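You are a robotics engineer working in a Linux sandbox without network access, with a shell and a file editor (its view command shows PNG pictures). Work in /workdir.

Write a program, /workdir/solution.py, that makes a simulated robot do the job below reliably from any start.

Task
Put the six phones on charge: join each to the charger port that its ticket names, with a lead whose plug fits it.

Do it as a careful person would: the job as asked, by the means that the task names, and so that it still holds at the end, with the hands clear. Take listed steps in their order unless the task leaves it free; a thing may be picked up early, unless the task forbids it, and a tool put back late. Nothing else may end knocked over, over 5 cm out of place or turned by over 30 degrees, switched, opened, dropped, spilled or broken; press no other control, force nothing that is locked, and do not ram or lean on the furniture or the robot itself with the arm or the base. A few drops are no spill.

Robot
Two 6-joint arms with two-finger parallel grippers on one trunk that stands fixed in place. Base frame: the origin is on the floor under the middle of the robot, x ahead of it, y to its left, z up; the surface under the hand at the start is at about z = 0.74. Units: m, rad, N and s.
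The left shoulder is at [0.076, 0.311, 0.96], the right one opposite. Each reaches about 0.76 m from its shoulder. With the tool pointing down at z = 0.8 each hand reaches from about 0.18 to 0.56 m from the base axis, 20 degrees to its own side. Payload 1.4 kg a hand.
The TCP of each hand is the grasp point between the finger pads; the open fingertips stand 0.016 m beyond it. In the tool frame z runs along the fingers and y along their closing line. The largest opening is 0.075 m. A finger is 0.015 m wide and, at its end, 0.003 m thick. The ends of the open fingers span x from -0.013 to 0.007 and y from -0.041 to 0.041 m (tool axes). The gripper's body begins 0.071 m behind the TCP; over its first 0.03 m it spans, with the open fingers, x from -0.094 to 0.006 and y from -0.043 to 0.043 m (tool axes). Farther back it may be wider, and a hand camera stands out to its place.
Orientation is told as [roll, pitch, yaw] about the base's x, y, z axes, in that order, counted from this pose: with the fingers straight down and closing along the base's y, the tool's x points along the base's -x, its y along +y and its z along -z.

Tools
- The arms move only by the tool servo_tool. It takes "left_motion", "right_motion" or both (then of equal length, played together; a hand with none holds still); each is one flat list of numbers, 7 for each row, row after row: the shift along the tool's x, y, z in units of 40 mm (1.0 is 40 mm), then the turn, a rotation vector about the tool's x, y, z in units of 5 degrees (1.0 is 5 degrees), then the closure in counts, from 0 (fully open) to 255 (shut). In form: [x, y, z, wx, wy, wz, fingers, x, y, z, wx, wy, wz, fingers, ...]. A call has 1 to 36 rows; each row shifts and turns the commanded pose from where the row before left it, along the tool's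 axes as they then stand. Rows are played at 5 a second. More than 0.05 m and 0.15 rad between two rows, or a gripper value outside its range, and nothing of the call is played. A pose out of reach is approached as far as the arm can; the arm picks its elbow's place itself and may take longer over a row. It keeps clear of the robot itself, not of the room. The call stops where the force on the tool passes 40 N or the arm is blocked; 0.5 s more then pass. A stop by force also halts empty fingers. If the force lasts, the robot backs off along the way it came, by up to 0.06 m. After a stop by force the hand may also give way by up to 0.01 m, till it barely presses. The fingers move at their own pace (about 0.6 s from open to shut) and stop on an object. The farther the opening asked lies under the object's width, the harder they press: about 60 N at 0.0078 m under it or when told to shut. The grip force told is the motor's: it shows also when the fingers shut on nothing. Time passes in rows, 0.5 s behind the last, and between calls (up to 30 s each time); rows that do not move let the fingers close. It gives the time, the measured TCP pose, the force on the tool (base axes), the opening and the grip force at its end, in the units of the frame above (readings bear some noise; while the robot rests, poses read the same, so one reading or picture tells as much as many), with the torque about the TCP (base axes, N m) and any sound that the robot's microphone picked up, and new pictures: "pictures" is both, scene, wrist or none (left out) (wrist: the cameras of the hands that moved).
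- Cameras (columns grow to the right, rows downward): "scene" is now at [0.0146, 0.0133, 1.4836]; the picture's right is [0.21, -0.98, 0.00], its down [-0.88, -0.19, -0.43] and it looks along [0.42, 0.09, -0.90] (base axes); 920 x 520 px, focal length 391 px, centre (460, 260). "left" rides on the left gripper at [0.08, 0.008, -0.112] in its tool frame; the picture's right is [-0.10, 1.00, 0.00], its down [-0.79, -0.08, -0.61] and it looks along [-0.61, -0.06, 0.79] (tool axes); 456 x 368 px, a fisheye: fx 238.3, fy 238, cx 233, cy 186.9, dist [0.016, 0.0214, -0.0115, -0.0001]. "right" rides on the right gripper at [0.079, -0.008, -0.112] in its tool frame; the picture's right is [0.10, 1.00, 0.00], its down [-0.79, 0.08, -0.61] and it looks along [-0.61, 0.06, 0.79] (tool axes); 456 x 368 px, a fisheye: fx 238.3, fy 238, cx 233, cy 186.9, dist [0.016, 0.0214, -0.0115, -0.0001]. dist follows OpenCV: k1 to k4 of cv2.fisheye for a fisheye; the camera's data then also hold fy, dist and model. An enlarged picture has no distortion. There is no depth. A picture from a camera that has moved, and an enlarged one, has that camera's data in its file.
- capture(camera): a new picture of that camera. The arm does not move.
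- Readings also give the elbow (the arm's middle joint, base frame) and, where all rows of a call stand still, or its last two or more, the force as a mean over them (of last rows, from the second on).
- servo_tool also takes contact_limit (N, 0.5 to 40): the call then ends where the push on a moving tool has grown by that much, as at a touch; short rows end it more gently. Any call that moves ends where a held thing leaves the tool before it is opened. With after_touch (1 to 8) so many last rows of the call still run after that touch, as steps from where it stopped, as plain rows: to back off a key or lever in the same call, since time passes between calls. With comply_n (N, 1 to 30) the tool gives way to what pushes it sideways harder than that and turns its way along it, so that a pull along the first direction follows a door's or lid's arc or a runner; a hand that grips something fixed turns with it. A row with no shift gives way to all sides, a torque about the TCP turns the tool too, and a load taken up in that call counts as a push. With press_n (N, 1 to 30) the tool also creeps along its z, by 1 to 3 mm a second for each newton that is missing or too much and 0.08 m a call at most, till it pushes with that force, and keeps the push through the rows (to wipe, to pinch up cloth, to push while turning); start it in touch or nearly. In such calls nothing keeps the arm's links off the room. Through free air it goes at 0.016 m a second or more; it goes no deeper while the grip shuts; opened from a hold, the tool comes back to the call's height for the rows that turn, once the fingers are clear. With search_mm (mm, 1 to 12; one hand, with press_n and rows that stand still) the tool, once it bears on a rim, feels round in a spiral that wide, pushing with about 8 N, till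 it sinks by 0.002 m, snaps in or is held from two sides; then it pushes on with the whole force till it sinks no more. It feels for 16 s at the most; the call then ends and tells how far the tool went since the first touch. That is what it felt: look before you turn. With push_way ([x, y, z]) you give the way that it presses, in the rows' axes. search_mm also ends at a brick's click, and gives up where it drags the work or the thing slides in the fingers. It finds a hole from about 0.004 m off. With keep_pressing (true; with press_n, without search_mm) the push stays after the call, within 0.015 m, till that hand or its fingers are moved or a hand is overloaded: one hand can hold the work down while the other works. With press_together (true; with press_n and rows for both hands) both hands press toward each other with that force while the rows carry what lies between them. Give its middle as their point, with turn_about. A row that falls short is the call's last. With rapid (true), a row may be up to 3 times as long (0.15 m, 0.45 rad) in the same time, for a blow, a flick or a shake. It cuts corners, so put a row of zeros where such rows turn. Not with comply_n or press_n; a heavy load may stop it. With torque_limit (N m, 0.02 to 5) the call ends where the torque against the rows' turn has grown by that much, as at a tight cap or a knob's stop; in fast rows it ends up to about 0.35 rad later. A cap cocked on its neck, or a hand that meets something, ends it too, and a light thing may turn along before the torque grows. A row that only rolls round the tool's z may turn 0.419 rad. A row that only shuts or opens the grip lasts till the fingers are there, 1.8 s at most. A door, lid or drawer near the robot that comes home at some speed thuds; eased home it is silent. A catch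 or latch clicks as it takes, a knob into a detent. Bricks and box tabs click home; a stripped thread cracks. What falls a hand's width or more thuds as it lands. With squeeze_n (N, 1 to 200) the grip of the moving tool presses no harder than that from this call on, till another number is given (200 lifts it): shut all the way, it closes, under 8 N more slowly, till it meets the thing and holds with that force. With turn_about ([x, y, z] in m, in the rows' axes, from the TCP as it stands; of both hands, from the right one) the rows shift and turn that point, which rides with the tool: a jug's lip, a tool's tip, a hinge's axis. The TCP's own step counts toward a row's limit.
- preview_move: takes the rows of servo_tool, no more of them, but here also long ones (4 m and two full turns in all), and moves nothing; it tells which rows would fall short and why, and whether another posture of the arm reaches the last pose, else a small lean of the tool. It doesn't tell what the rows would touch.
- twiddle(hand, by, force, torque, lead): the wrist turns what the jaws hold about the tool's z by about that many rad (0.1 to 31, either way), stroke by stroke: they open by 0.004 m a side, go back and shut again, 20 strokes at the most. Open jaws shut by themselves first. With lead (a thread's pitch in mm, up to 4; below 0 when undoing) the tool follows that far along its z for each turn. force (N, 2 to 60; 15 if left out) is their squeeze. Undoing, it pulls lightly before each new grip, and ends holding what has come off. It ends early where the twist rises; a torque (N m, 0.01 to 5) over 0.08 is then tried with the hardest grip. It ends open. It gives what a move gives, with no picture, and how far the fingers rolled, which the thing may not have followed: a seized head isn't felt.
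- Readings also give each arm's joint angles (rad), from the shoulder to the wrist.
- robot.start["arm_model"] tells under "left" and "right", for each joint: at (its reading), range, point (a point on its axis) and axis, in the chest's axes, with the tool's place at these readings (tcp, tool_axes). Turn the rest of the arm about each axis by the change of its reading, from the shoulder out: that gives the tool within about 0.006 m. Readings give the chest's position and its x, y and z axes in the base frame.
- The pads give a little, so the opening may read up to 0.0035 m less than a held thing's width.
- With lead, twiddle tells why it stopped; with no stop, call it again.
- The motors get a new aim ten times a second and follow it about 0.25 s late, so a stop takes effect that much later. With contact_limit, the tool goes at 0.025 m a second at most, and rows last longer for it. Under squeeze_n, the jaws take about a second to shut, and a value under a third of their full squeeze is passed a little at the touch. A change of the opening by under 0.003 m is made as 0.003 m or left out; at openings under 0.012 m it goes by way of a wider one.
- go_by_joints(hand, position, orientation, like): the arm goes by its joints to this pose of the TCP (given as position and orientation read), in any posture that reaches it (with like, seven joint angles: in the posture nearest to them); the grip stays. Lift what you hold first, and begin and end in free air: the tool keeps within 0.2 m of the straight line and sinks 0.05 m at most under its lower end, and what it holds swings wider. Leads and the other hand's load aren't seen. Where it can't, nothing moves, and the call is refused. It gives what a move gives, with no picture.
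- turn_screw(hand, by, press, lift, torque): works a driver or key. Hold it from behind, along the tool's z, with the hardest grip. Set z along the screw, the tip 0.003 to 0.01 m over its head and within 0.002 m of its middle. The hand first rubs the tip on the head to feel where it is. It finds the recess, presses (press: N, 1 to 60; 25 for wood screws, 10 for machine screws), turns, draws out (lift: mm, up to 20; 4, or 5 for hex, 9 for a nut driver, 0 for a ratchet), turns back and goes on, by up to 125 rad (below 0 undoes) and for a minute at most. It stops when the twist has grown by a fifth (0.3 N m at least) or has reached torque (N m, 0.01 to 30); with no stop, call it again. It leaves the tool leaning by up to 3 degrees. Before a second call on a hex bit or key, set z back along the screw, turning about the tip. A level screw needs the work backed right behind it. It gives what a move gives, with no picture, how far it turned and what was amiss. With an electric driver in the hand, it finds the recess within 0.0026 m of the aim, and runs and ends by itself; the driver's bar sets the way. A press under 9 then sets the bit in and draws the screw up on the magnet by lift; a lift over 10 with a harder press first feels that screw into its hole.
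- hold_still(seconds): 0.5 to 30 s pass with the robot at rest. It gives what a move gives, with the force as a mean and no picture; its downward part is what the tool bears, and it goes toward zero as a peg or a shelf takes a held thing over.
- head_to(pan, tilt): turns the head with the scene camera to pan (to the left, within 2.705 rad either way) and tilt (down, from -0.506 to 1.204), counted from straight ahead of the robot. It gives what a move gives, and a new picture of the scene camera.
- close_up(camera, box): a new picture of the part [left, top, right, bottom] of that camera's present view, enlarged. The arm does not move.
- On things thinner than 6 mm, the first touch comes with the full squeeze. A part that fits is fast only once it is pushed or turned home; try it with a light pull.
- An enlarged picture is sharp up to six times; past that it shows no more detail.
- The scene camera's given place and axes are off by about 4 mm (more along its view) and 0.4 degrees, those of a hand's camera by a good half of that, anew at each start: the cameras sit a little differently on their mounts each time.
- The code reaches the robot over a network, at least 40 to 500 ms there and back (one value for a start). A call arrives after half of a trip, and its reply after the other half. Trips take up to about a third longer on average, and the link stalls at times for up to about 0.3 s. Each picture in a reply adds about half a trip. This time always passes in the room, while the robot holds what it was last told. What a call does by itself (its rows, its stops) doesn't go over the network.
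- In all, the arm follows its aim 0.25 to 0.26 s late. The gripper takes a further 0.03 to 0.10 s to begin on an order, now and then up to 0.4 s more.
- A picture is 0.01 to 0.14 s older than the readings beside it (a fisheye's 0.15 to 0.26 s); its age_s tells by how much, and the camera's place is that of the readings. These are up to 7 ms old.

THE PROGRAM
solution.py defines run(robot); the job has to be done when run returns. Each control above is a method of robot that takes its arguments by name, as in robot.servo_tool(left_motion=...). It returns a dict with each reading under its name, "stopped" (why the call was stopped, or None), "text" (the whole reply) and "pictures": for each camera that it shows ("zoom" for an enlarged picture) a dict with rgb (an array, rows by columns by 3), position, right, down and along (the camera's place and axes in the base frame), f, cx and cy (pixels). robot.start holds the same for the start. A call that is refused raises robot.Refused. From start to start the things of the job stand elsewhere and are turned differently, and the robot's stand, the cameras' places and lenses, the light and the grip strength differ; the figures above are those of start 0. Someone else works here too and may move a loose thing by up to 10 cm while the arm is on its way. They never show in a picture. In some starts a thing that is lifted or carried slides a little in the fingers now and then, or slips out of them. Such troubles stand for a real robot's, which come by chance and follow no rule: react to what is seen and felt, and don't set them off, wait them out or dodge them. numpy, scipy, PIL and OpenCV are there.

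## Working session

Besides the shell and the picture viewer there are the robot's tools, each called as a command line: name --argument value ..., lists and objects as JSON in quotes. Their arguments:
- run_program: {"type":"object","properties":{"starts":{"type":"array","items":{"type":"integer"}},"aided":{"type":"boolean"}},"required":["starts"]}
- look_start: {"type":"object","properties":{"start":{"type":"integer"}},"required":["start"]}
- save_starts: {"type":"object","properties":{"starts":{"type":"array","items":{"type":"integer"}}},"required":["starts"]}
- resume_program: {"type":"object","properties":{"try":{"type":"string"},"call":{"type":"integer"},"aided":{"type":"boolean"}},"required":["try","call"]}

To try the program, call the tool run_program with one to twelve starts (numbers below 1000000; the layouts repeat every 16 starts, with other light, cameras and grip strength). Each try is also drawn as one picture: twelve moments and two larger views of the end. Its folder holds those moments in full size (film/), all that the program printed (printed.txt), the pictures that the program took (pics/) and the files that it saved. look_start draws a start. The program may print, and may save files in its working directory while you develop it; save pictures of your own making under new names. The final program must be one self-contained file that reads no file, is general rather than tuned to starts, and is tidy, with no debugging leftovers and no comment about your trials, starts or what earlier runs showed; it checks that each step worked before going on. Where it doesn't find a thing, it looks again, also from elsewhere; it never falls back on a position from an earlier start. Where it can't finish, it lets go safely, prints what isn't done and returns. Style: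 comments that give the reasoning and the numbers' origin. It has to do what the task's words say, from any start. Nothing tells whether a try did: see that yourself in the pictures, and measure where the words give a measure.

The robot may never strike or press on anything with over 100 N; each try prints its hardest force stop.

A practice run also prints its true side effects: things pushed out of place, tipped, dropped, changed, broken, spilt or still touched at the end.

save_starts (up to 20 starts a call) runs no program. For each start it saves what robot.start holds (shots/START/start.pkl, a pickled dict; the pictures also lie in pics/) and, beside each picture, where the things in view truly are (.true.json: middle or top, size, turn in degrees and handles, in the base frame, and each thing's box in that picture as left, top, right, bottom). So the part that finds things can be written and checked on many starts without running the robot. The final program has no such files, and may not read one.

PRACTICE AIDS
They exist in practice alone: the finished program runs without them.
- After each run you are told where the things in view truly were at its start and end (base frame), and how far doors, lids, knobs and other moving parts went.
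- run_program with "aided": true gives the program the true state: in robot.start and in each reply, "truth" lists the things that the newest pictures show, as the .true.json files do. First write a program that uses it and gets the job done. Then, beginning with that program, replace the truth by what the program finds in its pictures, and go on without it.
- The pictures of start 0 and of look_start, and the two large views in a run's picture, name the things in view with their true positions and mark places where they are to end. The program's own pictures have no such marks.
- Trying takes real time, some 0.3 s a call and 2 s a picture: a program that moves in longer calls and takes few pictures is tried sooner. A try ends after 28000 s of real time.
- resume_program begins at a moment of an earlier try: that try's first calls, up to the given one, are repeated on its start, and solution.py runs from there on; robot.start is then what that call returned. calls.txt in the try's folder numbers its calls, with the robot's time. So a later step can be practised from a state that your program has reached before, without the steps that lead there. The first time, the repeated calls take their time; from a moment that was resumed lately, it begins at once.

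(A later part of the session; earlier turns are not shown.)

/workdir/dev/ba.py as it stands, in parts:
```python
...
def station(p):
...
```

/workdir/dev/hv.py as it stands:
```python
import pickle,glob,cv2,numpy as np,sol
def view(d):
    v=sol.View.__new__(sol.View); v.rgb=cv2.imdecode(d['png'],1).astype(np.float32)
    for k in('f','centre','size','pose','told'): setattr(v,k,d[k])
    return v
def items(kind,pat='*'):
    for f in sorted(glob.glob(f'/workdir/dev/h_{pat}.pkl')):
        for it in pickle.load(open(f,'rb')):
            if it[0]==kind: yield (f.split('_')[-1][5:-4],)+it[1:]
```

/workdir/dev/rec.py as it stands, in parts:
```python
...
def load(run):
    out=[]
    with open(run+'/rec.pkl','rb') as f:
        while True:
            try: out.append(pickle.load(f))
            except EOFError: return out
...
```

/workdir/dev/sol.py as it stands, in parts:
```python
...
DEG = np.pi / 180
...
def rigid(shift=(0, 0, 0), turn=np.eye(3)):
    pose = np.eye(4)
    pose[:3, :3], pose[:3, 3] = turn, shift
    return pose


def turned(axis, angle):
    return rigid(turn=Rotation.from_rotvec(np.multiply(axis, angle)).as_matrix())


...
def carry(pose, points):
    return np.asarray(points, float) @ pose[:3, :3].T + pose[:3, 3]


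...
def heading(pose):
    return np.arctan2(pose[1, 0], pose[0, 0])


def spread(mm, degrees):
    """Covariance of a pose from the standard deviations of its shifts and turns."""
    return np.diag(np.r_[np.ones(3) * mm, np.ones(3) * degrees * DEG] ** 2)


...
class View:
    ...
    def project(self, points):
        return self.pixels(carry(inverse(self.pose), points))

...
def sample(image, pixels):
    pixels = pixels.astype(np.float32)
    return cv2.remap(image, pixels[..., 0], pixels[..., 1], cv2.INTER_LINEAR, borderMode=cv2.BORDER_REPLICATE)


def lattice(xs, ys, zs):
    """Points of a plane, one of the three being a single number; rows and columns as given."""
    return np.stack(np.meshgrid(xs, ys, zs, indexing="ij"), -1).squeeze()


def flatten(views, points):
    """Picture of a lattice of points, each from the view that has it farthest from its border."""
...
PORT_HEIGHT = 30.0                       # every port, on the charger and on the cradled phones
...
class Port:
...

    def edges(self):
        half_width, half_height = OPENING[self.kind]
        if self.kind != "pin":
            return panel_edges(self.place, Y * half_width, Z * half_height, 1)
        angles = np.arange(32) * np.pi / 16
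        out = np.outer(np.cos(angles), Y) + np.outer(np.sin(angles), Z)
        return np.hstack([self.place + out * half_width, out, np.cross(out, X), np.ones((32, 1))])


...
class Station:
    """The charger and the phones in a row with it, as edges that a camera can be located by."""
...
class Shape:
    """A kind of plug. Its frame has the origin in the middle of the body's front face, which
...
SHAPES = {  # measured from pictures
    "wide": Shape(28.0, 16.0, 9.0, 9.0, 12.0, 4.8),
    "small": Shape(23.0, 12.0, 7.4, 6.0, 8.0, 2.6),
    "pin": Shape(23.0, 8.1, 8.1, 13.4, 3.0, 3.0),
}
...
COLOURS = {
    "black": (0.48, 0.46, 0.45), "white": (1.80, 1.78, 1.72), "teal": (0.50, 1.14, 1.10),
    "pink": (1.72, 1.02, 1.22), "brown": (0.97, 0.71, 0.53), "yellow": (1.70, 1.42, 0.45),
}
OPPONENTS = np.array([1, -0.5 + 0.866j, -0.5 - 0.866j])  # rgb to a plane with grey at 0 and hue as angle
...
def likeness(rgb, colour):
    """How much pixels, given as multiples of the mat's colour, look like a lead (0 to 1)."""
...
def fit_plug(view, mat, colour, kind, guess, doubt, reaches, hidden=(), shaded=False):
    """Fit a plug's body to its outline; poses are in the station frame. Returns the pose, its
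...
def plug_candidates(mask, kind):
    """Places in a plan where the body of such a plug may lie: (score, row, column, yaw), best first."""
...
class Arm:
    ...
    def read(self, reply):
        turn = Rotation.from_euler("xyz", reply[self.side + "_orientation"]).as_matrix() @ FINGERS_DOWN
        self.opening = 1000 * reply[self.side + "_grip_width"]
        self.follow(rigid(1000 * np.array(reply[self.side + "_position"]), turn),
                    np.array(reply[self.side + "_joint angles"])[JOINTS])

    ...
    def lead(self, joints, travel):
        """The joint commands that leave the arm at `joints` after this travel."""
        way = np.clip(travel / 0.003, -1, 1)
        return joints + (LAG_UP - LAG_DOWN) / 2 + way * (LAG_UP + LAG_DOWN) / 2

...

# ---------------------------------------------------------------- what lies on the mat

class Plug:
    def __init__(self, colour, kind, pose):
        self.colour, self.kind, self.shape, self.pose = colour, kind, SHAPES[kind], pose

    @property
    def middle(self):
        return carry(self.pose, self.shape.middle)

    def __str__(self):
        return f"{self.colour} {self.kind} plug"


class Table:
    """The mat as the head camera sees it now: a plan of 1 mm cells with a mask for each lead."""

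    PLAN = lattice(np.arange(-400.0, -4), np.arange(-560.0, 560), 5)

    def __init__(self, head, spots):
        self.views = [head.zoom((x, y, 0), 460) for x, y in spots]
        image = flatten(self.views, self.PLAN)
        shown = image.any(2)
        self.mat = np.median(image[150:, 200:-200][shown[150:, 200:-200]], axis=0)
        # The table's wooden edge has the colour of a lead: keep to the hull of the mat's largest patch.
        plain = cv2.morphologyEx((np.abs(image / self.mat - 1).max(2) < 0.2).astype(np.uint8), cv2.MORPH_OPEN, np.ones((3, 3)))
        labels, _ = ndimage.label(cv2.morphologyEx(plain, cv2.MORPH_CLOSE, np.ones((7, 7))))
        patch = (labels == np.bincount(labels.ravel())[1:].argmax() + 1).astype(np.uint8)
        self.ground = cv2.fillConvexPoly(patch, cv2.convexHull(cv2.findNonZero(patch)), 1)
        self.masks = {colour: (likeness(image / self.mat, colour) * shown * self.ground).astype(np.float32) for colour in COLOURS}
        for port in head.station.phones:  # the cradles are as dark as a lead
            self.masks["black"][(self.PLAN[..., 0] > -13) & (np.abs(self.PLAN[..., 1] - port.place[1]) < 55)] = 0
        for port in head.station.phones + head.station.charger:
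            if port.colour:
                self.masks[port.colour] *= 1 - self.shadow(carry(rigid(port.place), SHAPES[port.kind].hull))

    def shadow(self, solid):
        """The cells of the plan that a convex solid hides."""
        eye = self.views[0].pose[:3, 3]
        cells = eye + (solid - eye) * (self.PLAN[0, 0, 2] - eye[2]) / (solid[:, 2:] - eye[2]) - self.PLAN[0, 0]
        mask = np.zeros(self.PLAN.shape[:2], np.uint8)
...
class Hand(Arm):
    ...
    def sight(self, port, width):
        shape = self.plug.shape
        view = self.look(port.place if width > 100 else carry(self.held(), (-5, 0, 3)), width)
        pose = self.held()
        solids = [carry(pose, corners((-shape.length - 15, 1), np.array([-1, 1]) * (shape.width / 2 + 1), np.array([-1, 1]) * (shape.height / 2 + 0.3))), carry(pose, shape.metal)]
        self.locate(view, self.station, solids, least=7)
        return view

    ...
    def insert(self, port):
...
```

```bash
cd /workdir; python3 - <<'E'
import json,glob,collections,numpy as np
S=collections.defaultdict(list)
for f in glob.glob('/workdir/shots/*/pics/*scene*true.json'):
    d=json.load(open(f))
    L=d if isinstance(d,list) else [v for v in d.values() if isinstance(v,list)][0]
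    for t in L:
        if 'plug' in t['name']: S[t['name'].split()[1]].append(t['size'])
for k,v in S.items(): print(k,np.median(v,0),np.min(v,0))
E
sed -i 's/^for kind,L in .*/for kind,L in (("wide",[(28.2,16,9)]),("small",[(24,12,7.6),(23.9,12.1,7.6),(24,12.2,7.6),(24,12,7.8)]),("pin",[(23.8,8.3,8.6),(23.8,8.5,8.5),(24,8.5,8.5),(23.8,8.4,8.8),(24,8.6,8.8),(24,9,9)])):/' dev/t16.py; python3 dev/t16.py
```

```text
wide [0.016 0.009 0.037] [0.016 0.009 0.037]
small [0.012 0.008 0.03 ] [0.012 0.008 0.03 ]
pin [0.008 0.008 0.038] [0.008 0.008 0.038]
wide (28.2, 16, 9) x,z,pitch,share [ 1.39  0.07 -0.11  0.88] sd [1.67 0.26 1.02 0.09]
small (24, 12, 7.6) x,z,pitch,share [3.07 0.5  0.23 0.95] sd [1.51 0.56 0.38 0.04]
small (23.9, 12.1, 7.6) x,z,pitch,share [3.2  0.44 0.08 0.95] sd [1.37 0.54 0.33 0.04]
small (24, 12.2, 7.6) x,z,pitch,share [3.38 0.34 0.17 0.96] sd [1.42 0.55 0.34 0.03]
small (24, 12, 7.8) x,z,pitch,share [ 3.88 -0.08  0.08  0.96] sd [1.42 0.53 0.37 0.03]
pin (23.8, 8.3, 8.6) x,z,pitch,share [ 2.5  -0.01 -0.12  0.91] sd [0.74 0.22 0.2  0.03]
pin (23.8, 8.5, 8.5) x,z,pitch,share [ 2.89 -0.11 -0.17  0.92] sd [0.74 0.23 0.18 0.03]
pin (24, 8.5, 8.5) x,z,pitch,share [ 2.89 -0.13  0.07  0.91] sd [0.68 0.23 0.18 0.03]
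pin (23.8, 8.4, 8.8) x,z,pitch,share [ 3.32 -0.6  -0.31  0.92] sd [0.59 0.22 0.2  0.03]
pin (24, 8.6, 8.8) x,z,pitch,share [ 3.71 -0.82 -0.13  0.9 ] sd [0.61 0.27 0.18 0.02]
pin (24, 9, 9) x,z,pitch,share [ 3.44 -0.93 -0.07  0.77] sd [0.92 0.42 0.28 0.04]
```

```bash
cd /workdir; python3 - <<'E'
def sub(f,a,b,n=1):
    s=open(f).read(); assert a in s,(f,a); open(f,'w').write(s.replace(a,b,n))
f='src/d_plugs.py'
sub(f,'Shape(23.0, 12.0, 7.4, 6.0, 8.0, 2.6)','Shape(24.0, 12.1, 7.7, 6.0, 8.0, 2.6)')
sub(f,'Shape(23.0, 8.1, 8.1, 13.4, 3.0, 3.0)','Shape(24.0, 8.4, 8.5, 14.0, 3.0, 3.0)')
open('src/f_table.py','w').write('''

# ---------------------------------------------------------------- what lies on the mat

class Plug:
    def __init__(self, colour, kind, pose, quality=0.0):
        self.colour, self.kind, self.shape, self.pose = colour, kind, SHAPES[kind], pose
        self.quality = quality  # of the sighting: 1.5 for a plug in plain view, under 1 for a mere stretch of cord

    @property
    def middle(self):
        return carry(self.pose, self.shape.middle)

    def __str__(self):
        return f"{self.colour} {self.kind} plug"


class Table:
    """The mat as the head camera sees it now: a plan of 1 mm cells with a mask for each lead."""

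    PLAN = lattice(np.arange(-404.0, -4), np.arange(-560.0, 560), 5)

    def __init__(self, views, station):
        self.views, self.station = views, station
        self.eye = views[0].pose[:3, 3]
        image = flatten(views, self.PLAN)
        usual = np.median(image[200:, 200:-200][image[200:, 200:-200].any(2)], axis=0)
        # The table's wooden edge has the colour of a lead: keep to the hull of the mat's largest patch.
        ratio = image / usual
        plain = (np.abs(ratio @ OPPONENTS) < 0.13 * ratio.mean(2)) & (np.abs(ratio.mean(2) - 1) < 0.35)
        plain = cv2.morphologyEx(plain.astype(np.uint8), cv2.MORPH_OPEN, np.ones((5, 5)))
        labels, _ = ndimage.label(cv2.morphologyEx(plain, cv2.MORPH_CLOSE, np.ones((9, 9))))
        patch = (labels == np.bincount(labels.ravel())[1:].argmax() + 1).astype(np.uint8)
        ground = cv2.fillConvexPoly(patch, cv2.convexHull(cv2.findNonZero(patch)), 1) * image.any(2)
        # The light is uneven, so the mat's colour is taken locally, as the median over 6 cm.
        coarse = np.where(ground[..., None], image, usual)[2::4, 2::4].astype(np.uint8)
        self.mat = cv2.resize(cv2.blur(cv2.medianBlur(coarse, 15).astype(np.float32), (5, 5)), ground.shape[::-1])
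        self.masks = {colour: (likeness(image / self.mat, colour) * ground).astype(np.float32) for colour in COLOURS}
        for port in station.phones:  # the cradles are as dark as a lead
            self.masks["black"][(self.PLAN[..., 0] > -13) & (np.abs(self.PLAN[..., 1] - port.place[1]) < 55)] = 0
        for port in station.filled():
            self.masks[port.colour] *= 1 - self.hidden_by(carry(rigid(port.place), SHAPES[port.kind].hull))
        self.cords = {colour: self.points(colour) for colour in COLOURS}

    def at_height(self, points, heights):
        """Points moved along the head camera's lines of sight."""
        return self.eye + (points - self.eye) * ((heights - self.eye[2]) / (points[..., 2] - self.eye[2]))[..., None]

    def cells(self, points):
        """Column and row at which the plan shows points."""
        return (self.at_height(points, self.PLAN[0, 0, 2]) - self.PLAN[0, 0])[..., 1::-1]

    def hidden_by(self, solid):
        mask = np.zeros(self.PLAN.shape[:2], np.uint8)
        return cv2.fillConvexPoly(mask, cv2.convexHull(self.cells(solid).round().astype(np.int32)), 1)

    def points(self, colour):
        """Points 2 mm apart all over a lead. From a port its cord hangs out some 15 cm before it meets the mat."""
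        mask = cv2.morphologyEx((self.masks[colour] > 0.5).astype(np.uint8), cv2.MORPH_OPEN, np.ones((2, 2)))
        points = self.PLAN[::2, ::2][mask[::2, ::2] > 0]
        ports = [port.place for port in self.station.filled() if port.colour == colour]
        if not ports:
            return points
        distance = np.linalg.norm((points[:, None] - ports)[..., :2], axis=2).min(1)
        return self.at_height(points, np.interp(distance, (45, 160), (PORT_HEIGHT, 5)))

    def fit(self, colour, kind, guess, doubt, reaches):
        middle = carry(guess, SHAPES[kind].middle)
        view = max(self.views, key=lambda v: np.minimum(v.project(middle), v.size - v.project(middle)).min())
        mat = sample(self.mat, self.cells(middle)[None, None])[0, 0]
        pose, _, share = fit_plug(view, mat, colour, kind, guess, doubt, reaches)
        return Plug(colour, kind, pose, share)

    def sightings(self, colour, kind):
        """Where such a plug may lie, the best first."""
        shape, found = SHAPES[kind], []
        for score, row, column, yaw in plug_candidates(self.masks[colour], kind)[:4]:
            lying = rigid(self.at_height(self.PLAN[row, column], shape.height / 2)) @ turned(Z, yaw)
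            fits = [self.fit(colour, kind, lying @ rigid(X * shift - shape.middle),
                             spread((3, 1.5, 0.3), (3, 2, 6)), (3, 2, 1, 1)) for shift in (-4, 0, 4)]
            found.append(max(fits, key=lambda plug: plug.quality))
            found[-1].quality += 0.5 * score
        return sorted(found, key=lambda plug: -plug.quality)

    def at_port(self, port, colour):
        """The plug that sits or hangs in a port."""
        fits = [self.fit(colour, port.kind, rigid(port.place - X * out), spread((2.5, 0.3, 0.2), (1, 1, 4)), (3, 2, 1, 1))
                for out in (0, 4, 8)]
        return max(fits, key=lambda plug: plug.quality)
''')
sub('src/b_station.py','''    def edges(self):
        plates''','''    def filled(self):
        return [port for port in self.charger + self.phones if port.colour]

    def edges(self):
        plates''')
E
python3 dev/build.py
cat >> dev/hv.py <<'E'
def table(it):
    run,n,views,ports,tickets=it
    st=sol.Station(); st.tickets=tickets
    for name,kind,y,colour in ports[:6]:
        p=sol.Port(name,kind,y); p.colour=colour; st.phones.append(p)
    for p,q in zip(st.charger,ports[6:]): p.colour=q[3]
    return sol.Table([view(v) for v in views],st)
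E
cat > dev/t17.py <<'E'
import sys,time; sys.path.insert(0,'dev')
import sol,hv; from sol import *
np.set_printoptions(precision=1,suppress=True,linewidth=200)
ims=[]
K={'black':'pin','brown':'pin'}
for it in hv.items('table'):
    if (it[0],it[1]) not in [('0',37),('0',467),('2',37),('2',441),('3',410),('3',646),('1',300),('2',478)]: continue
    t=time.time(); T=hv.table(it); t=time.time()-t
    im=(flatten(T.views,T.PLAN)/T.mat*100).clip(0,255).astype(np.uint8)
    m=np.zeros_like(im)
    for c in COLOURS: m=np.maximum(m,(T.masks[c][...,None]*np.array(COLOURS[c])*(140 if c!='black' else 250)).astype(np.uint8))
    s=''
    for c in COLOURS:
        have=[p.kind for p in T.station.filled() if p.colour==c]
        for k in ('wide',K.get(c,'small')):
            if k in have: continue
            f=T.sightings(c,k); s+=f' {c[:3]}/{k[0]}:'+','.join('%.2f'%p.quality for p in f[:2])
            if f:
                for x in(im,m): cv2.arrowedLine(x,tuple(T.cells(f[0].middle).astype(int).tolist()),tuple(T.cells(carry(f[0].pose,20*X)).astype(int).tolist()),(255,0,0),1)
    print(it[0],it[1],'%.1fs'%t,s)
    for p in T.station.filled():
        q=T.at_port(p,p.colour); print('   ',p.colour[:3],p.kind[0],'%.2f'%q.quality,'x%.1f a%.0f'%(q.pose[0,3],heading(q.pose)/DEG),end='')
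    print()
    ims.append(np.hstack([im[150:,100:-100][::-1,::-1],m[150:,100:-100][::-1,::-1]]))
cv2.imwrite('v/a.png',np.vstack(ims)[...,::-1])
E
python3 dev/t17.py
```

```text
0 37 0.5s  bla/w:1.28,0.82 bla/p:1.48,1.14 whi/w:1.49,0.87 whi/s:1.49,1.07 tea/w:1.48,0.89 tea/s:1.49,0.85 pin/w:1.49,0.93 pin/s:1.50,0.89 bro/w:1.48,0.71 bro/p:1.47,0.82 yel/w:1.49,0.90 yel/s:1.50,0.96

0 467 0.3s  pin/w:1.21,1.21 bro/w:1.21
    whi w 1.00 x-0.2 a-4    tea w 1.00 x0.1 a0    bla w 0.94 x0.4 a-1    yel w 1.00 x0.3 a-0    tea s 1.00 x1.2 a0    bla p 0.36 x1.5 a-0    pin s 1.00 x0.1 a0    whi s 1.00 x-1.6 a-7    yel s 1.00 x0.9 a-0    bro p 0.68 x1.1 a1
1 300 0.3s  bla/w:1.46,0.56 tea/w:1.50,0.90 tea/s:1.49,0.92 pin/w:1.49,1.49 pin/s:1.50,0.97 bro/w:1.50,0.73 bro/p:1.50,0.78
    whi w 1.00 x0.1 a0    yel w 1.00 x0.1 a-0    bla p 0.38 x1.4 a0    whi s 1.00 x0.7 a-0    yel s 1.00 x1.0 a0
2 37 0.3s  bla/w:1.39,0.84 bla/p:1.37,0.92 whi/w:1.47,0.83 whi/s:1.48,0.91 tea/w:1.49,0.86 tea/s:1.49,0.84 pin/w:1.50,0.87 pin/s:1.50,1.50 bro/w:1.49,0.77 bro/p:1.50,0.82 yel/w:1.49,0.75 yel/s:1.49,0.81

2 441 0.3s  bla/w:1.07,0.75 bla/p:1.21,0.81 pin/w:1.49,0.51 bro/w:1.47
    whi w 1.00 x0.0 a0    tea w 1.00 x0.4 a0    yel w 1.00 x0.1 a0    tea s 1.00 x1.0 a0    pin s 1.00 x0.9 a0    whi s 1.00 x0.5 a-1    yel s 1.00 x0.3 a-1    bro p 0.69 x0.5 a1
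2 478 0.3s  bla/p:1.47,0.95 pin/w:1.49,0.51 bro/w:1.47
    whi w 1.00 x0.0 a0    tea w 1.00 x0.4 a0    bla w 0.92 x0.2 a-1    yel w 1.00 x0.1 a0    tea s 0.00 x0.0 a0    pin s 1.00 x0.8 a1    whi s 1.00 x0.5 a-1    yel s 1.00 x0.3 a-1    bro p 0.69 x0.4 a0
3 410 0.3s  bla/w:1.49,0.52 pin/s:1.50,0.59 bro/w:0.88
    whi w 1.00 x0.2 a0    tea w 1.00 x0.3 a-0    yel w 1.00 x0.1 a-0    pin w 1.00 x0.2 a-0    tea s 1.00 x0.8 a-0    bla p 0.38 x1.4 a0    whi s 1.00 x0.4 a-0    yel s 1.00 x1.0 a-0    bro p 0.69 x0.9 a0
3 646 0.3s  bro/w:0.94
    whi w 1.00 x-0.3 a0    tea w 1.00 x0.3 a-0    bla w 0.92 x0.5 a-0    yel w 1.00 x0.2 a0    pin w 1.00 x0.2 a-1    tea s 1.00 x0.7 a-0    bla p 0.38 x1.4 a1    pin s 1.00 x0.7 a1    whi s 1.00 x0.4 a-0    yel s 1.00 x0.9 a-0    bro p 0.69 x1.0 a0
```

View /workdir/v/a.png

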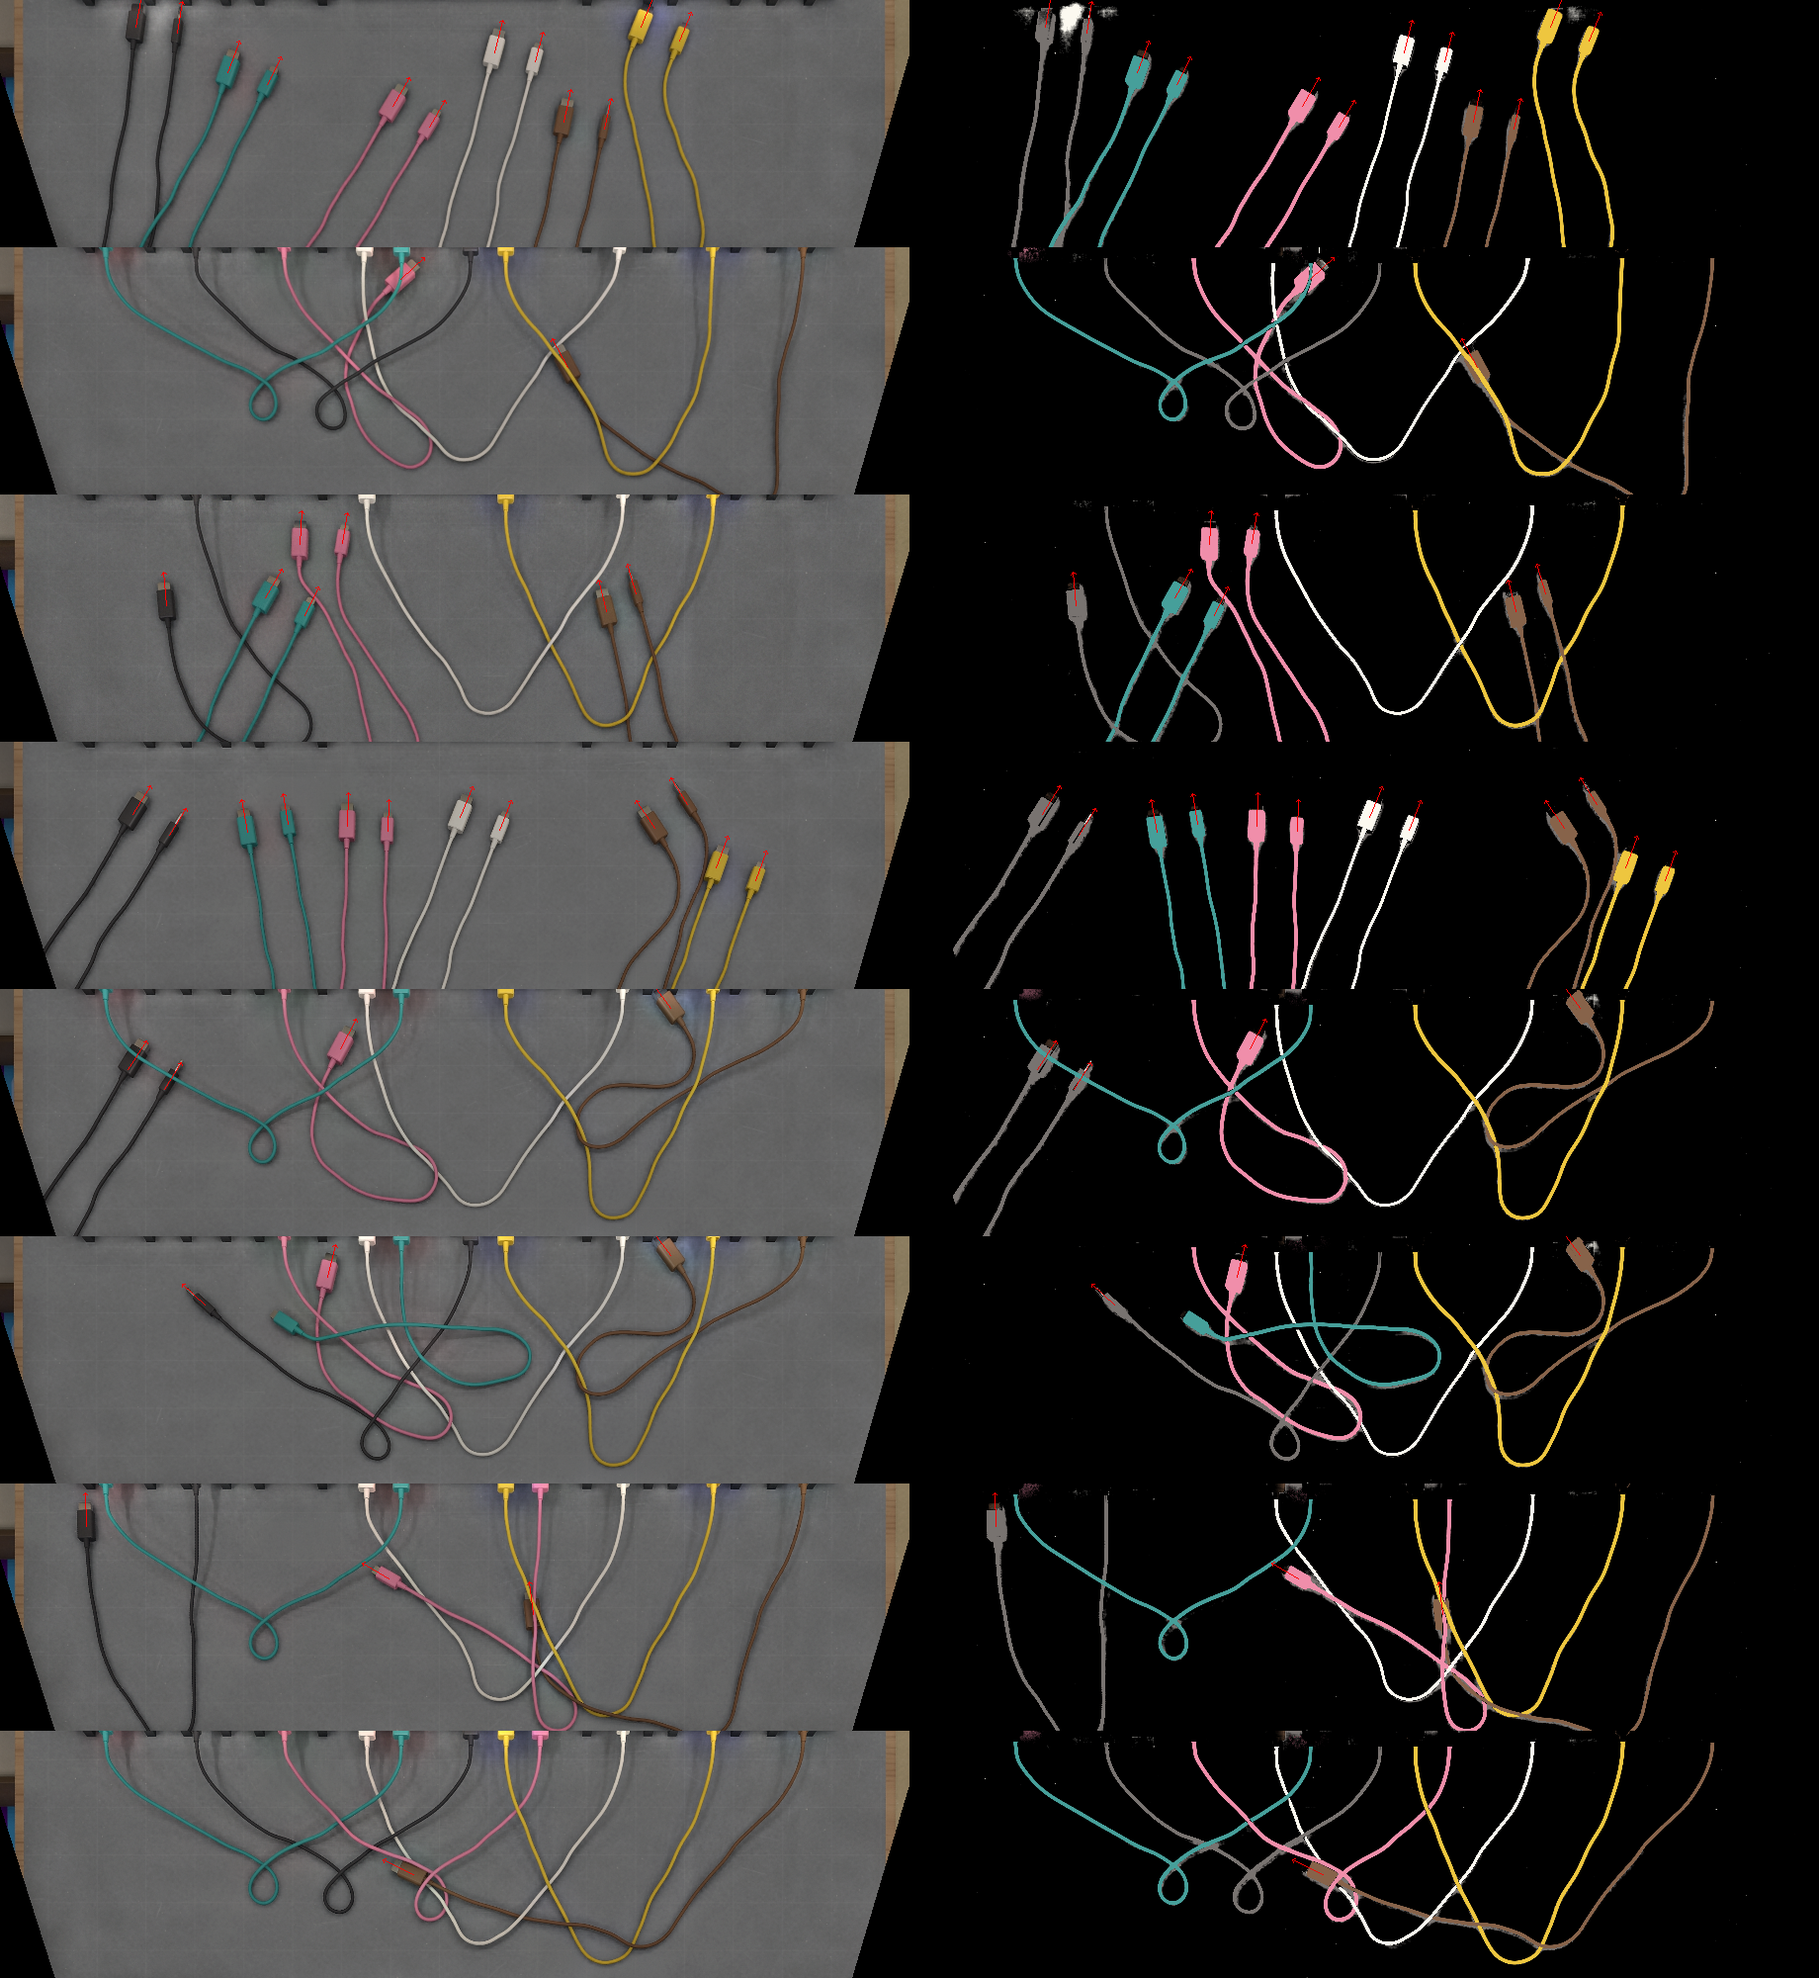

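```bash
cd /workdir && wc -l src/*.py && cat src/a_geom.py src/b_station.py
```

```text
  173 src/a_geom.py
  127 src/b_station.py
  124 src/c_scene.py
  145 src/d_plugs.py
  279 src/e_arm.py
   89 src/f_table.py
  190 src/g_hand.py
   89 src/h_job.py
 1216 total
"""Put six phones on charge.

HEADER
"""
import cv2
import numpy as np
from scipy import ndimage
from scipy.linalg import block_diag
from scipy.optimize import linear_sum_assignment
from scipy.spatial.transform import Rotation

DEG = np.pi / 180
X, Y, Z = np.eye(3)


class Setback(Exception):
    """A step did not work out; the hand has to let go and the table be looked at anew."""


# ---------------------------------------------------------------- geometry

def rigid(shift=(0, 0, 0), turn=np.eye(3)):
    pose = np.eye(4)
    pose[:3, :3], pose[:3, 3] = turn, shift
    return pose


def turned(axis, angle):
    return rigid(turn=Rotation.from_rotvec(np.multiply(axis, angle)).as_matrix())


def motion(six):
    """The pose that a shift and a rotation vector stand for."""
    return rigid(six[:3], Rotation.from_rotvec(six[3:]).as_matrix())


def as_six(pose):
    return np.r_[pose[:3, 3], Rotation.from_matrix(pose[:3, :3]).as_rotvec()]


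def inverse(pose):
    return rigid(-pose[:3, :3].T @ pose[:3, 3], pose[:3, :3].T)


def carry(pose, points):
    return np.asarray(points, float) @ pose[:3, :3].T + pose[:3, 3]


def between(start, end, part):
    """The pose so far along the straight way from start to end."""
    return start @ motion(as_six(inverse(start) @ end) * part)


def heading(pose):
    return np.arctan2(pose[1, 0], pose[0, 0])


def spread(mm, degrees):
    """Covariance of a pose from the standard deviations of its shifts and turns."""
    return np.diag(np.r_[np.ones(3) * mm, np.ones(3) * degrees * DEG] ** 2)


def corners(xs, ys, zs):
    return np.array([(x, y, z) for x in xs for y in ys for z in zs], float)


# ---------------------------------------------------------------- pictures

class View:
    """A pinhole picture. `told` is the camera's pose as the robot gives it, `pose` the best
    guess of it in the station frame; its axes are the picture's right, down and along."""

    def __init__(self, picture, correction=np.eye(4)):
        self.rgb = picture["rgb"].astype(np.float32)
        self.f = picture["f"]
        self.centre = np.array([picture["cx"], picture["cy"]]) - 0.5
        self.size = np.array(self.rgb.shape[1::-1])
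        self.told = camera_pose(picture)
        self.pose = correction @ self.told

    def pixels(self, seen):
        """Pixels of points given in the camera's frame."""
        return self.centre + self.f * seen[..., :2] / np.maximum(seen[..., 2:], 1.0)

    def project(self, points):
        return self.pixels(carry(inverse(self.pose), points))

    def inside(self, pixels, margin=0):
        return np.all((pixels >= margin) & (pixels <= self.size - 1 - margin), axis=-1)

    def cover(self, solids):
        """Mask of what convex solids hide; each is given by its corners in the station frame."""
        mask = np.zeros(self.rgb.shape[:2], np.uint8)
        for solid in solids:
            cv2.fillConvexPoly(mask, cv2.convexHull(self.project(solid).round().astype(np.int32)), 1)
        return mask


def camera_pose(picture):
    axes = np.column_stack([picture["right"], picture["down"], picture["along"]])
    return rigid(1000 * np.asarray(picture["position"]), Rotation.from_matrix(axes).as_matrix())


def sample(image, pixels):
    pixels = pixels.astype(np.float32)
    return cv2.remap(image, pixels[..., 0], pixels[..., 1], cv2.INTER_LINEAR, borderMode=cv2.BORDER_REPLICATE)


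def lattice(xs, ys, zs):
    """Points of a plane, one of the three being a single number; rows and columns as given."""
    return np.stack(np.meshgrid(xs, ys, zs, indexing="ij"), -1).squeeze()


def flatten(views, points):
    """Picture of a lattice of points, each from the view that has it farthest from its border."""
    image = np.zeros(points.shape[:2] + (3,), np.float32)
    best = np.zeros(points.shape[:2])
    for view in views:
        pixels = view.project(points)
        room = np.minimum(pixels, view.size - 1 - pixels).min(-1)
        image[room > best] = sample(view.rgb, pixels)[room > best]
        best = np.maximum(best, room)
    return image


def profiles(image, pixels, normals, reach):
    """The image along each normal, in steps of a pixel, averaged a little along the edge."""
    line = pixels[:, None] + normals[:, None] * np.arange(-reach, reach + 1)[:, None]
    side = normals[:, None, ::-1] * (1, -1)
    return np.mean([sample(image, line + side * k) for k in (-1.5, 0, 1.5)], axis=0)


def steepest(slope, fit_to_be_edge, reach):
    """Offset of the steepest allowed place within reach of each profile's middle; nan for none."""
    offsets = np.arange(slope.shape[1]) - slope.shape[1] // 2
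    before, after = np.roll(slope, 1, 1), np.roll(slope, -1, 1)
    peak = (slope >= before) & (slope > after) & fit_to_be_edge & (np.abs(offsets) <= reach)
    worth = np.where(peak, slope / (1 + (offsets / reach) ** 2), 0)
    at = np.arange(len(slope)), worth.argmax(1)
    vertex = (before[at] - after[at]) / np.minimum(2 * (before[at] + after[at] - 2 * slope[at]), -1e-6)
    return np.where(worth[at] > 0, offsets[at[1]] + vertex, np.nan)


def fit_pose(view, guess, doubt, outline, find, reaches, noise, change=np.zeros(6)):
    """Fit a thing's edges to a picture, by robust least squares with the guess as a prior.

    guess: the thing's pose in the camera's frame; doubt: its covariance, in the thing's frame.
    outline(pose) gives points on edges (thing's frame), their normals in the picture and tags;
    find(pixels, normals, tags, reach) how far along its normal each edge is seen.
    reaches: how far to look in each round (mm); noise: the error of one such sighting (mm).
    Returns the correction of the guess, its covariance, the points and which of them agree.
    """
    # A seventh unknown is how far blur and glare push all edges outwards.
    prior, change = np.linalg.inv(block_diag(doubt, 0.08 ** 2)), np.r_[change, 0]
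    for reach in reaches:
        pose = guess @ motion(change[:6])
        points, normals, tags = outline(pose)
        if len(points) == 0:
            return change[:6], doubt, points, np.zeros(0, bool)
        seen = carry(pose, points)
        scale = view.f / seen[:, 2]
        offsets = find(view.pixels(seen), normals, tags, max(2, round(reach * np.median(scale))))
        found = np.isfinite(offsets)
        across = np.c_[normals, -np.sum(normals * seen[:, :2], 1) / seen[:, 2]] @ pose[:3, :3]
        slopes = np.c_[across, np.cross(points, across), np.ones(len(points))]
        wanted = np.nan_to_num(offsets) / scale + slopes[:, :6] @ change[:6]
        fine = max(0.15, 0.5 / np.median(scale))  # neither model nor picture is better than this
        for width in np.maximum(fine, reach * np.array([1, 0.5, 0.3, 0.2, 0.2])):
            weights = found / (1 + ((wanted - slopes @ change) / width) ** 2) / noise ** 2
            known = prior + slopes.T @ (slopes * weights[:, None])
            change = np.linalg.solve(known, slopes.T @ (weights * wanted))
    agree = found & (np.abs(wanted - slopes @ change) < 2.5 * fine)
    return change[:6], np.linalg.inv(known)[:6, :6], points, agree


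# ---------------------------------------------------------------- the station

# Sizes of the equipment, measured from pictures.
PORT_HEIGHT = 30.0                       # every port, on the charger and on the cradled phones
PORT_PITCH = 34.0
CHARGER_TOP, CHARGER_HALF = 50.0, 106.0
NUMBER_X, NUMBER_HALF = 21.85, (16.5, 14.0)  # black number plates on the charger's top
PHONE_TOP = 36.7
TICKET_HALF = (20.1, 19.1)
OPENING = {"wide": (6.7, 2.9), "small": (4.5, 1.45), "pin": (1.9, 1.9)}  # half width, half height


class Port:
    def __init__(self, name, kind, y):
        self.name, self.kind = name, kind
        self.place = np.array([0.0, y, PORT_HEIGHT])
        self.colour = None  # of the lead that is plugged in

    def edges(self):
        half_width, half_height = OPENING[self.kind]
        if self.kind != "pin":
            return panel_edges(self.place, Y * half_width, Z * half_height, 1)
        angles = np.arange(32) * np.pi / 16
        out = np.outer(np.cos(angles), Y) + np.outer(np.sin(angles), Z)
        return np.hstack([self.place + out * half_width, out, np.cross(out, X), np.ones((32, 1))])


def panel_edges(middle, first, second, sign):
    """Samples of a rectangle's edges, kept off its corners: rows of point, outward direction,
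    direction along the edge, and +1 where the outside is the brighter side, else -1."""
    rows = []
    for out, along in ((first, second), (-first, second), (second, first), (-second, first)):
        length = np.linalg.norm(along)
        for part in np.linspace(-0.65, 0.65, 7 if length > 4 else 4):
            rows.append(np.r_[middle + out + part * along, out / np.linalg.norm(out), along / length, sign])
    return np.array(rows)


class Station:
    """The charger and the phones in a row with it, as edges that a camera can be located by."""

    def __init__(self):
        self.charger = [Port(f"charger port {k + 1}", "wide", (2.5 - k) * PORT_PITCH) for k in range(6)]
        self.phones = []   # their ports
        self.tickets = []  # middles, in the order of the phones

    def filled(self):
        return [port for port in self.charger + self.phones if port.colour]

    def edges(self):
        plates = [panel_edges(np.array([NUMBER_X, port.place[1], CHARGER_TOP]),
                              X * NUMBER_HALF[0], Y * NUMBER_HALF[1], 1) for port in self.charger]
        tickets = [panel_edges(middle, X * TICKET_HALF[0], Y * TICKET_HALF[1], -1) for middle in self.tickets]
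        return np.vstack(plates + tickets + [port.edges() for port in self.charger + self.phones if not port.colour])

    def locate(self, view, doubt, hidden=()):
        """Correct view.pose by the edges in sight. Returns the covariance left and the number
        of edge samples that agree, with the share that they make up of those in sight."""
        edges = self.edges()
        mask = view.cover(hidden)
        pixels = view.project(edges[:, :3])
        edges = edges[view.inside(pixels, 5) & (sample(mask, pixels[None])[0] == 0)]
        if len(edges) < 8:
            return doubt, 0, 0.0
        guess = inverse(view.pose)
        change, left, _, agree = fit_edges(view, guess, edges, doubt, (3.0, 2.0, 1.2, 0.7, 0.5),
                                           rough_change(view, edges, doubt))
        view.pose = inverse(guess @ motion(change))
        return left, agree.sum(), agree.mean()


def edge_normals(view, pose, edges):
    """Pixels of edge samples and their normals in the picture, pointing to the brighter side."""
    pixels, out, along = (view.pixels(carry(pose, edges[:, :3] + 0.1 * step))
                          for step in (0, edges[:, 3:6], edges[:, 6:9]))
    normals = (along - pixels)[:, ::-1] * (1, -1)
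    normals *= (np.sign(np.sum(normals * (out - pixels), 1)) * edges[:, 9])[:, None]
    return pixels, normals / (np.linalg.norm(normals, axis=1, keepdims=True) + 1e-12)


def fit_edges(view, guess, edges, doubt, reaches, change=np.zeros(6)):
    grey = view.rgb.mean(2)

    def outline(pose):
        return edges[:, :3], edge_normals(view, pose, edges)[1], None

    def find(pixels, normals, _, reach):
        line = profiles(grey, pixels, normals, reach + 4)
        slope = ndimage.gaussian_filter1d(line, 1.0, order=1)
        return steepest(slope, slope > 2.0 + 0.03 * line, reach)  # well above the cameras' grain

    return fit_pose(view, guess, doubt, outline, find, reaches, 0.4, change)


def rough_change(view, edges, doubt):
    """Where the edges fit the picture best, of all shifts, rolls and distances that the doubt allows.
    The search is done at one pixel to the millimetre."""
    guess, points = inverse(view.pose), edges[:, :3]
    middle, ahead = points.mean(0), view.pose[:3, 2]
    shrink = min(1.0, carry(guess, middle)[2] / view.f)
    slopes = np.stack([(view.pixels(carry(guess @ motion(step), points)) - view.project(points)) / 1e-4
                       for step in 1e-4 * np.eye(6)], -1)
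    reach = int(np.clip(3 * shrink * np.sqrt(np.trace(slopes.mean(0) @ doubt @ slopes.mean(0).T)), 3, 45))
    roll_steps = int(2.5 * np.sqrt(ahead @ doubt[3:, 3:] @ ahead) / DEG)
    towards = np.r_[ahead, np.cross(middle, ahead)]
    range_step = 0.025 * carry(guess, middle)[2]
    range_steps = int(2.5 * np.sqrt(towards @ doubt @ towards) / range_step)

    grey = np.log(cv2.resize(view.rgb.mean(2), None, fx=shrink, fy=shrink, interpolation=cv2.INTER_AREA) + 40)
    rise = np.stack([ndimage.gaussian_filter(grey, 1.0, order=order) for order in ((0, 1), (1, 0))], -1)
    rise = np.pad(np.clip(rise, -0.1, 0.1), ((2 * reach,) * 2, (2 * reach,) * 2, (0, 0)))
    windows = np.lib.stride_tricks.sliding_window_view(rise, (2 * reach + 1,) * 2, axis=(0, 1))
    best, wanted = -np.inf, None
    for roll in np.arange(-roll_steps, roll_steps + 1) * DEG:
        for farther in np.arange(-range_steps, range_steps + 1) * range_step:
            pose = guess @ rigid(middle + ahead * farther) @ turned(ahead, roll) @ rigid(-middle)
            pixels, normals = edge_normals(view, pose, edges)
            u, v = np.clip(((pixels + 0.5) * shrink).astype(int) + reach, 0, np.array(windows.shape[1::-1]) - 1).T
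            score = np.tensordot(normals.astype(np.float32), windows[v, u], 2)
            if score.max() > best:
                shift = np.array(np.unravel_index(score.argmax(), score.shape)[::-1]) - reach
                best, wanted = score.max(), pixels + shift / shrink
    slopes, weight = slopes.reshape(-1, 6), 10 * shrink ** 2 / len(points)
    return np.linalg.solve(np.linalg.inv(doubt) + weight * slopes.T @ slopes,
                           weight * slopes.T @ (wanted - view.project(points)).ravel())
```

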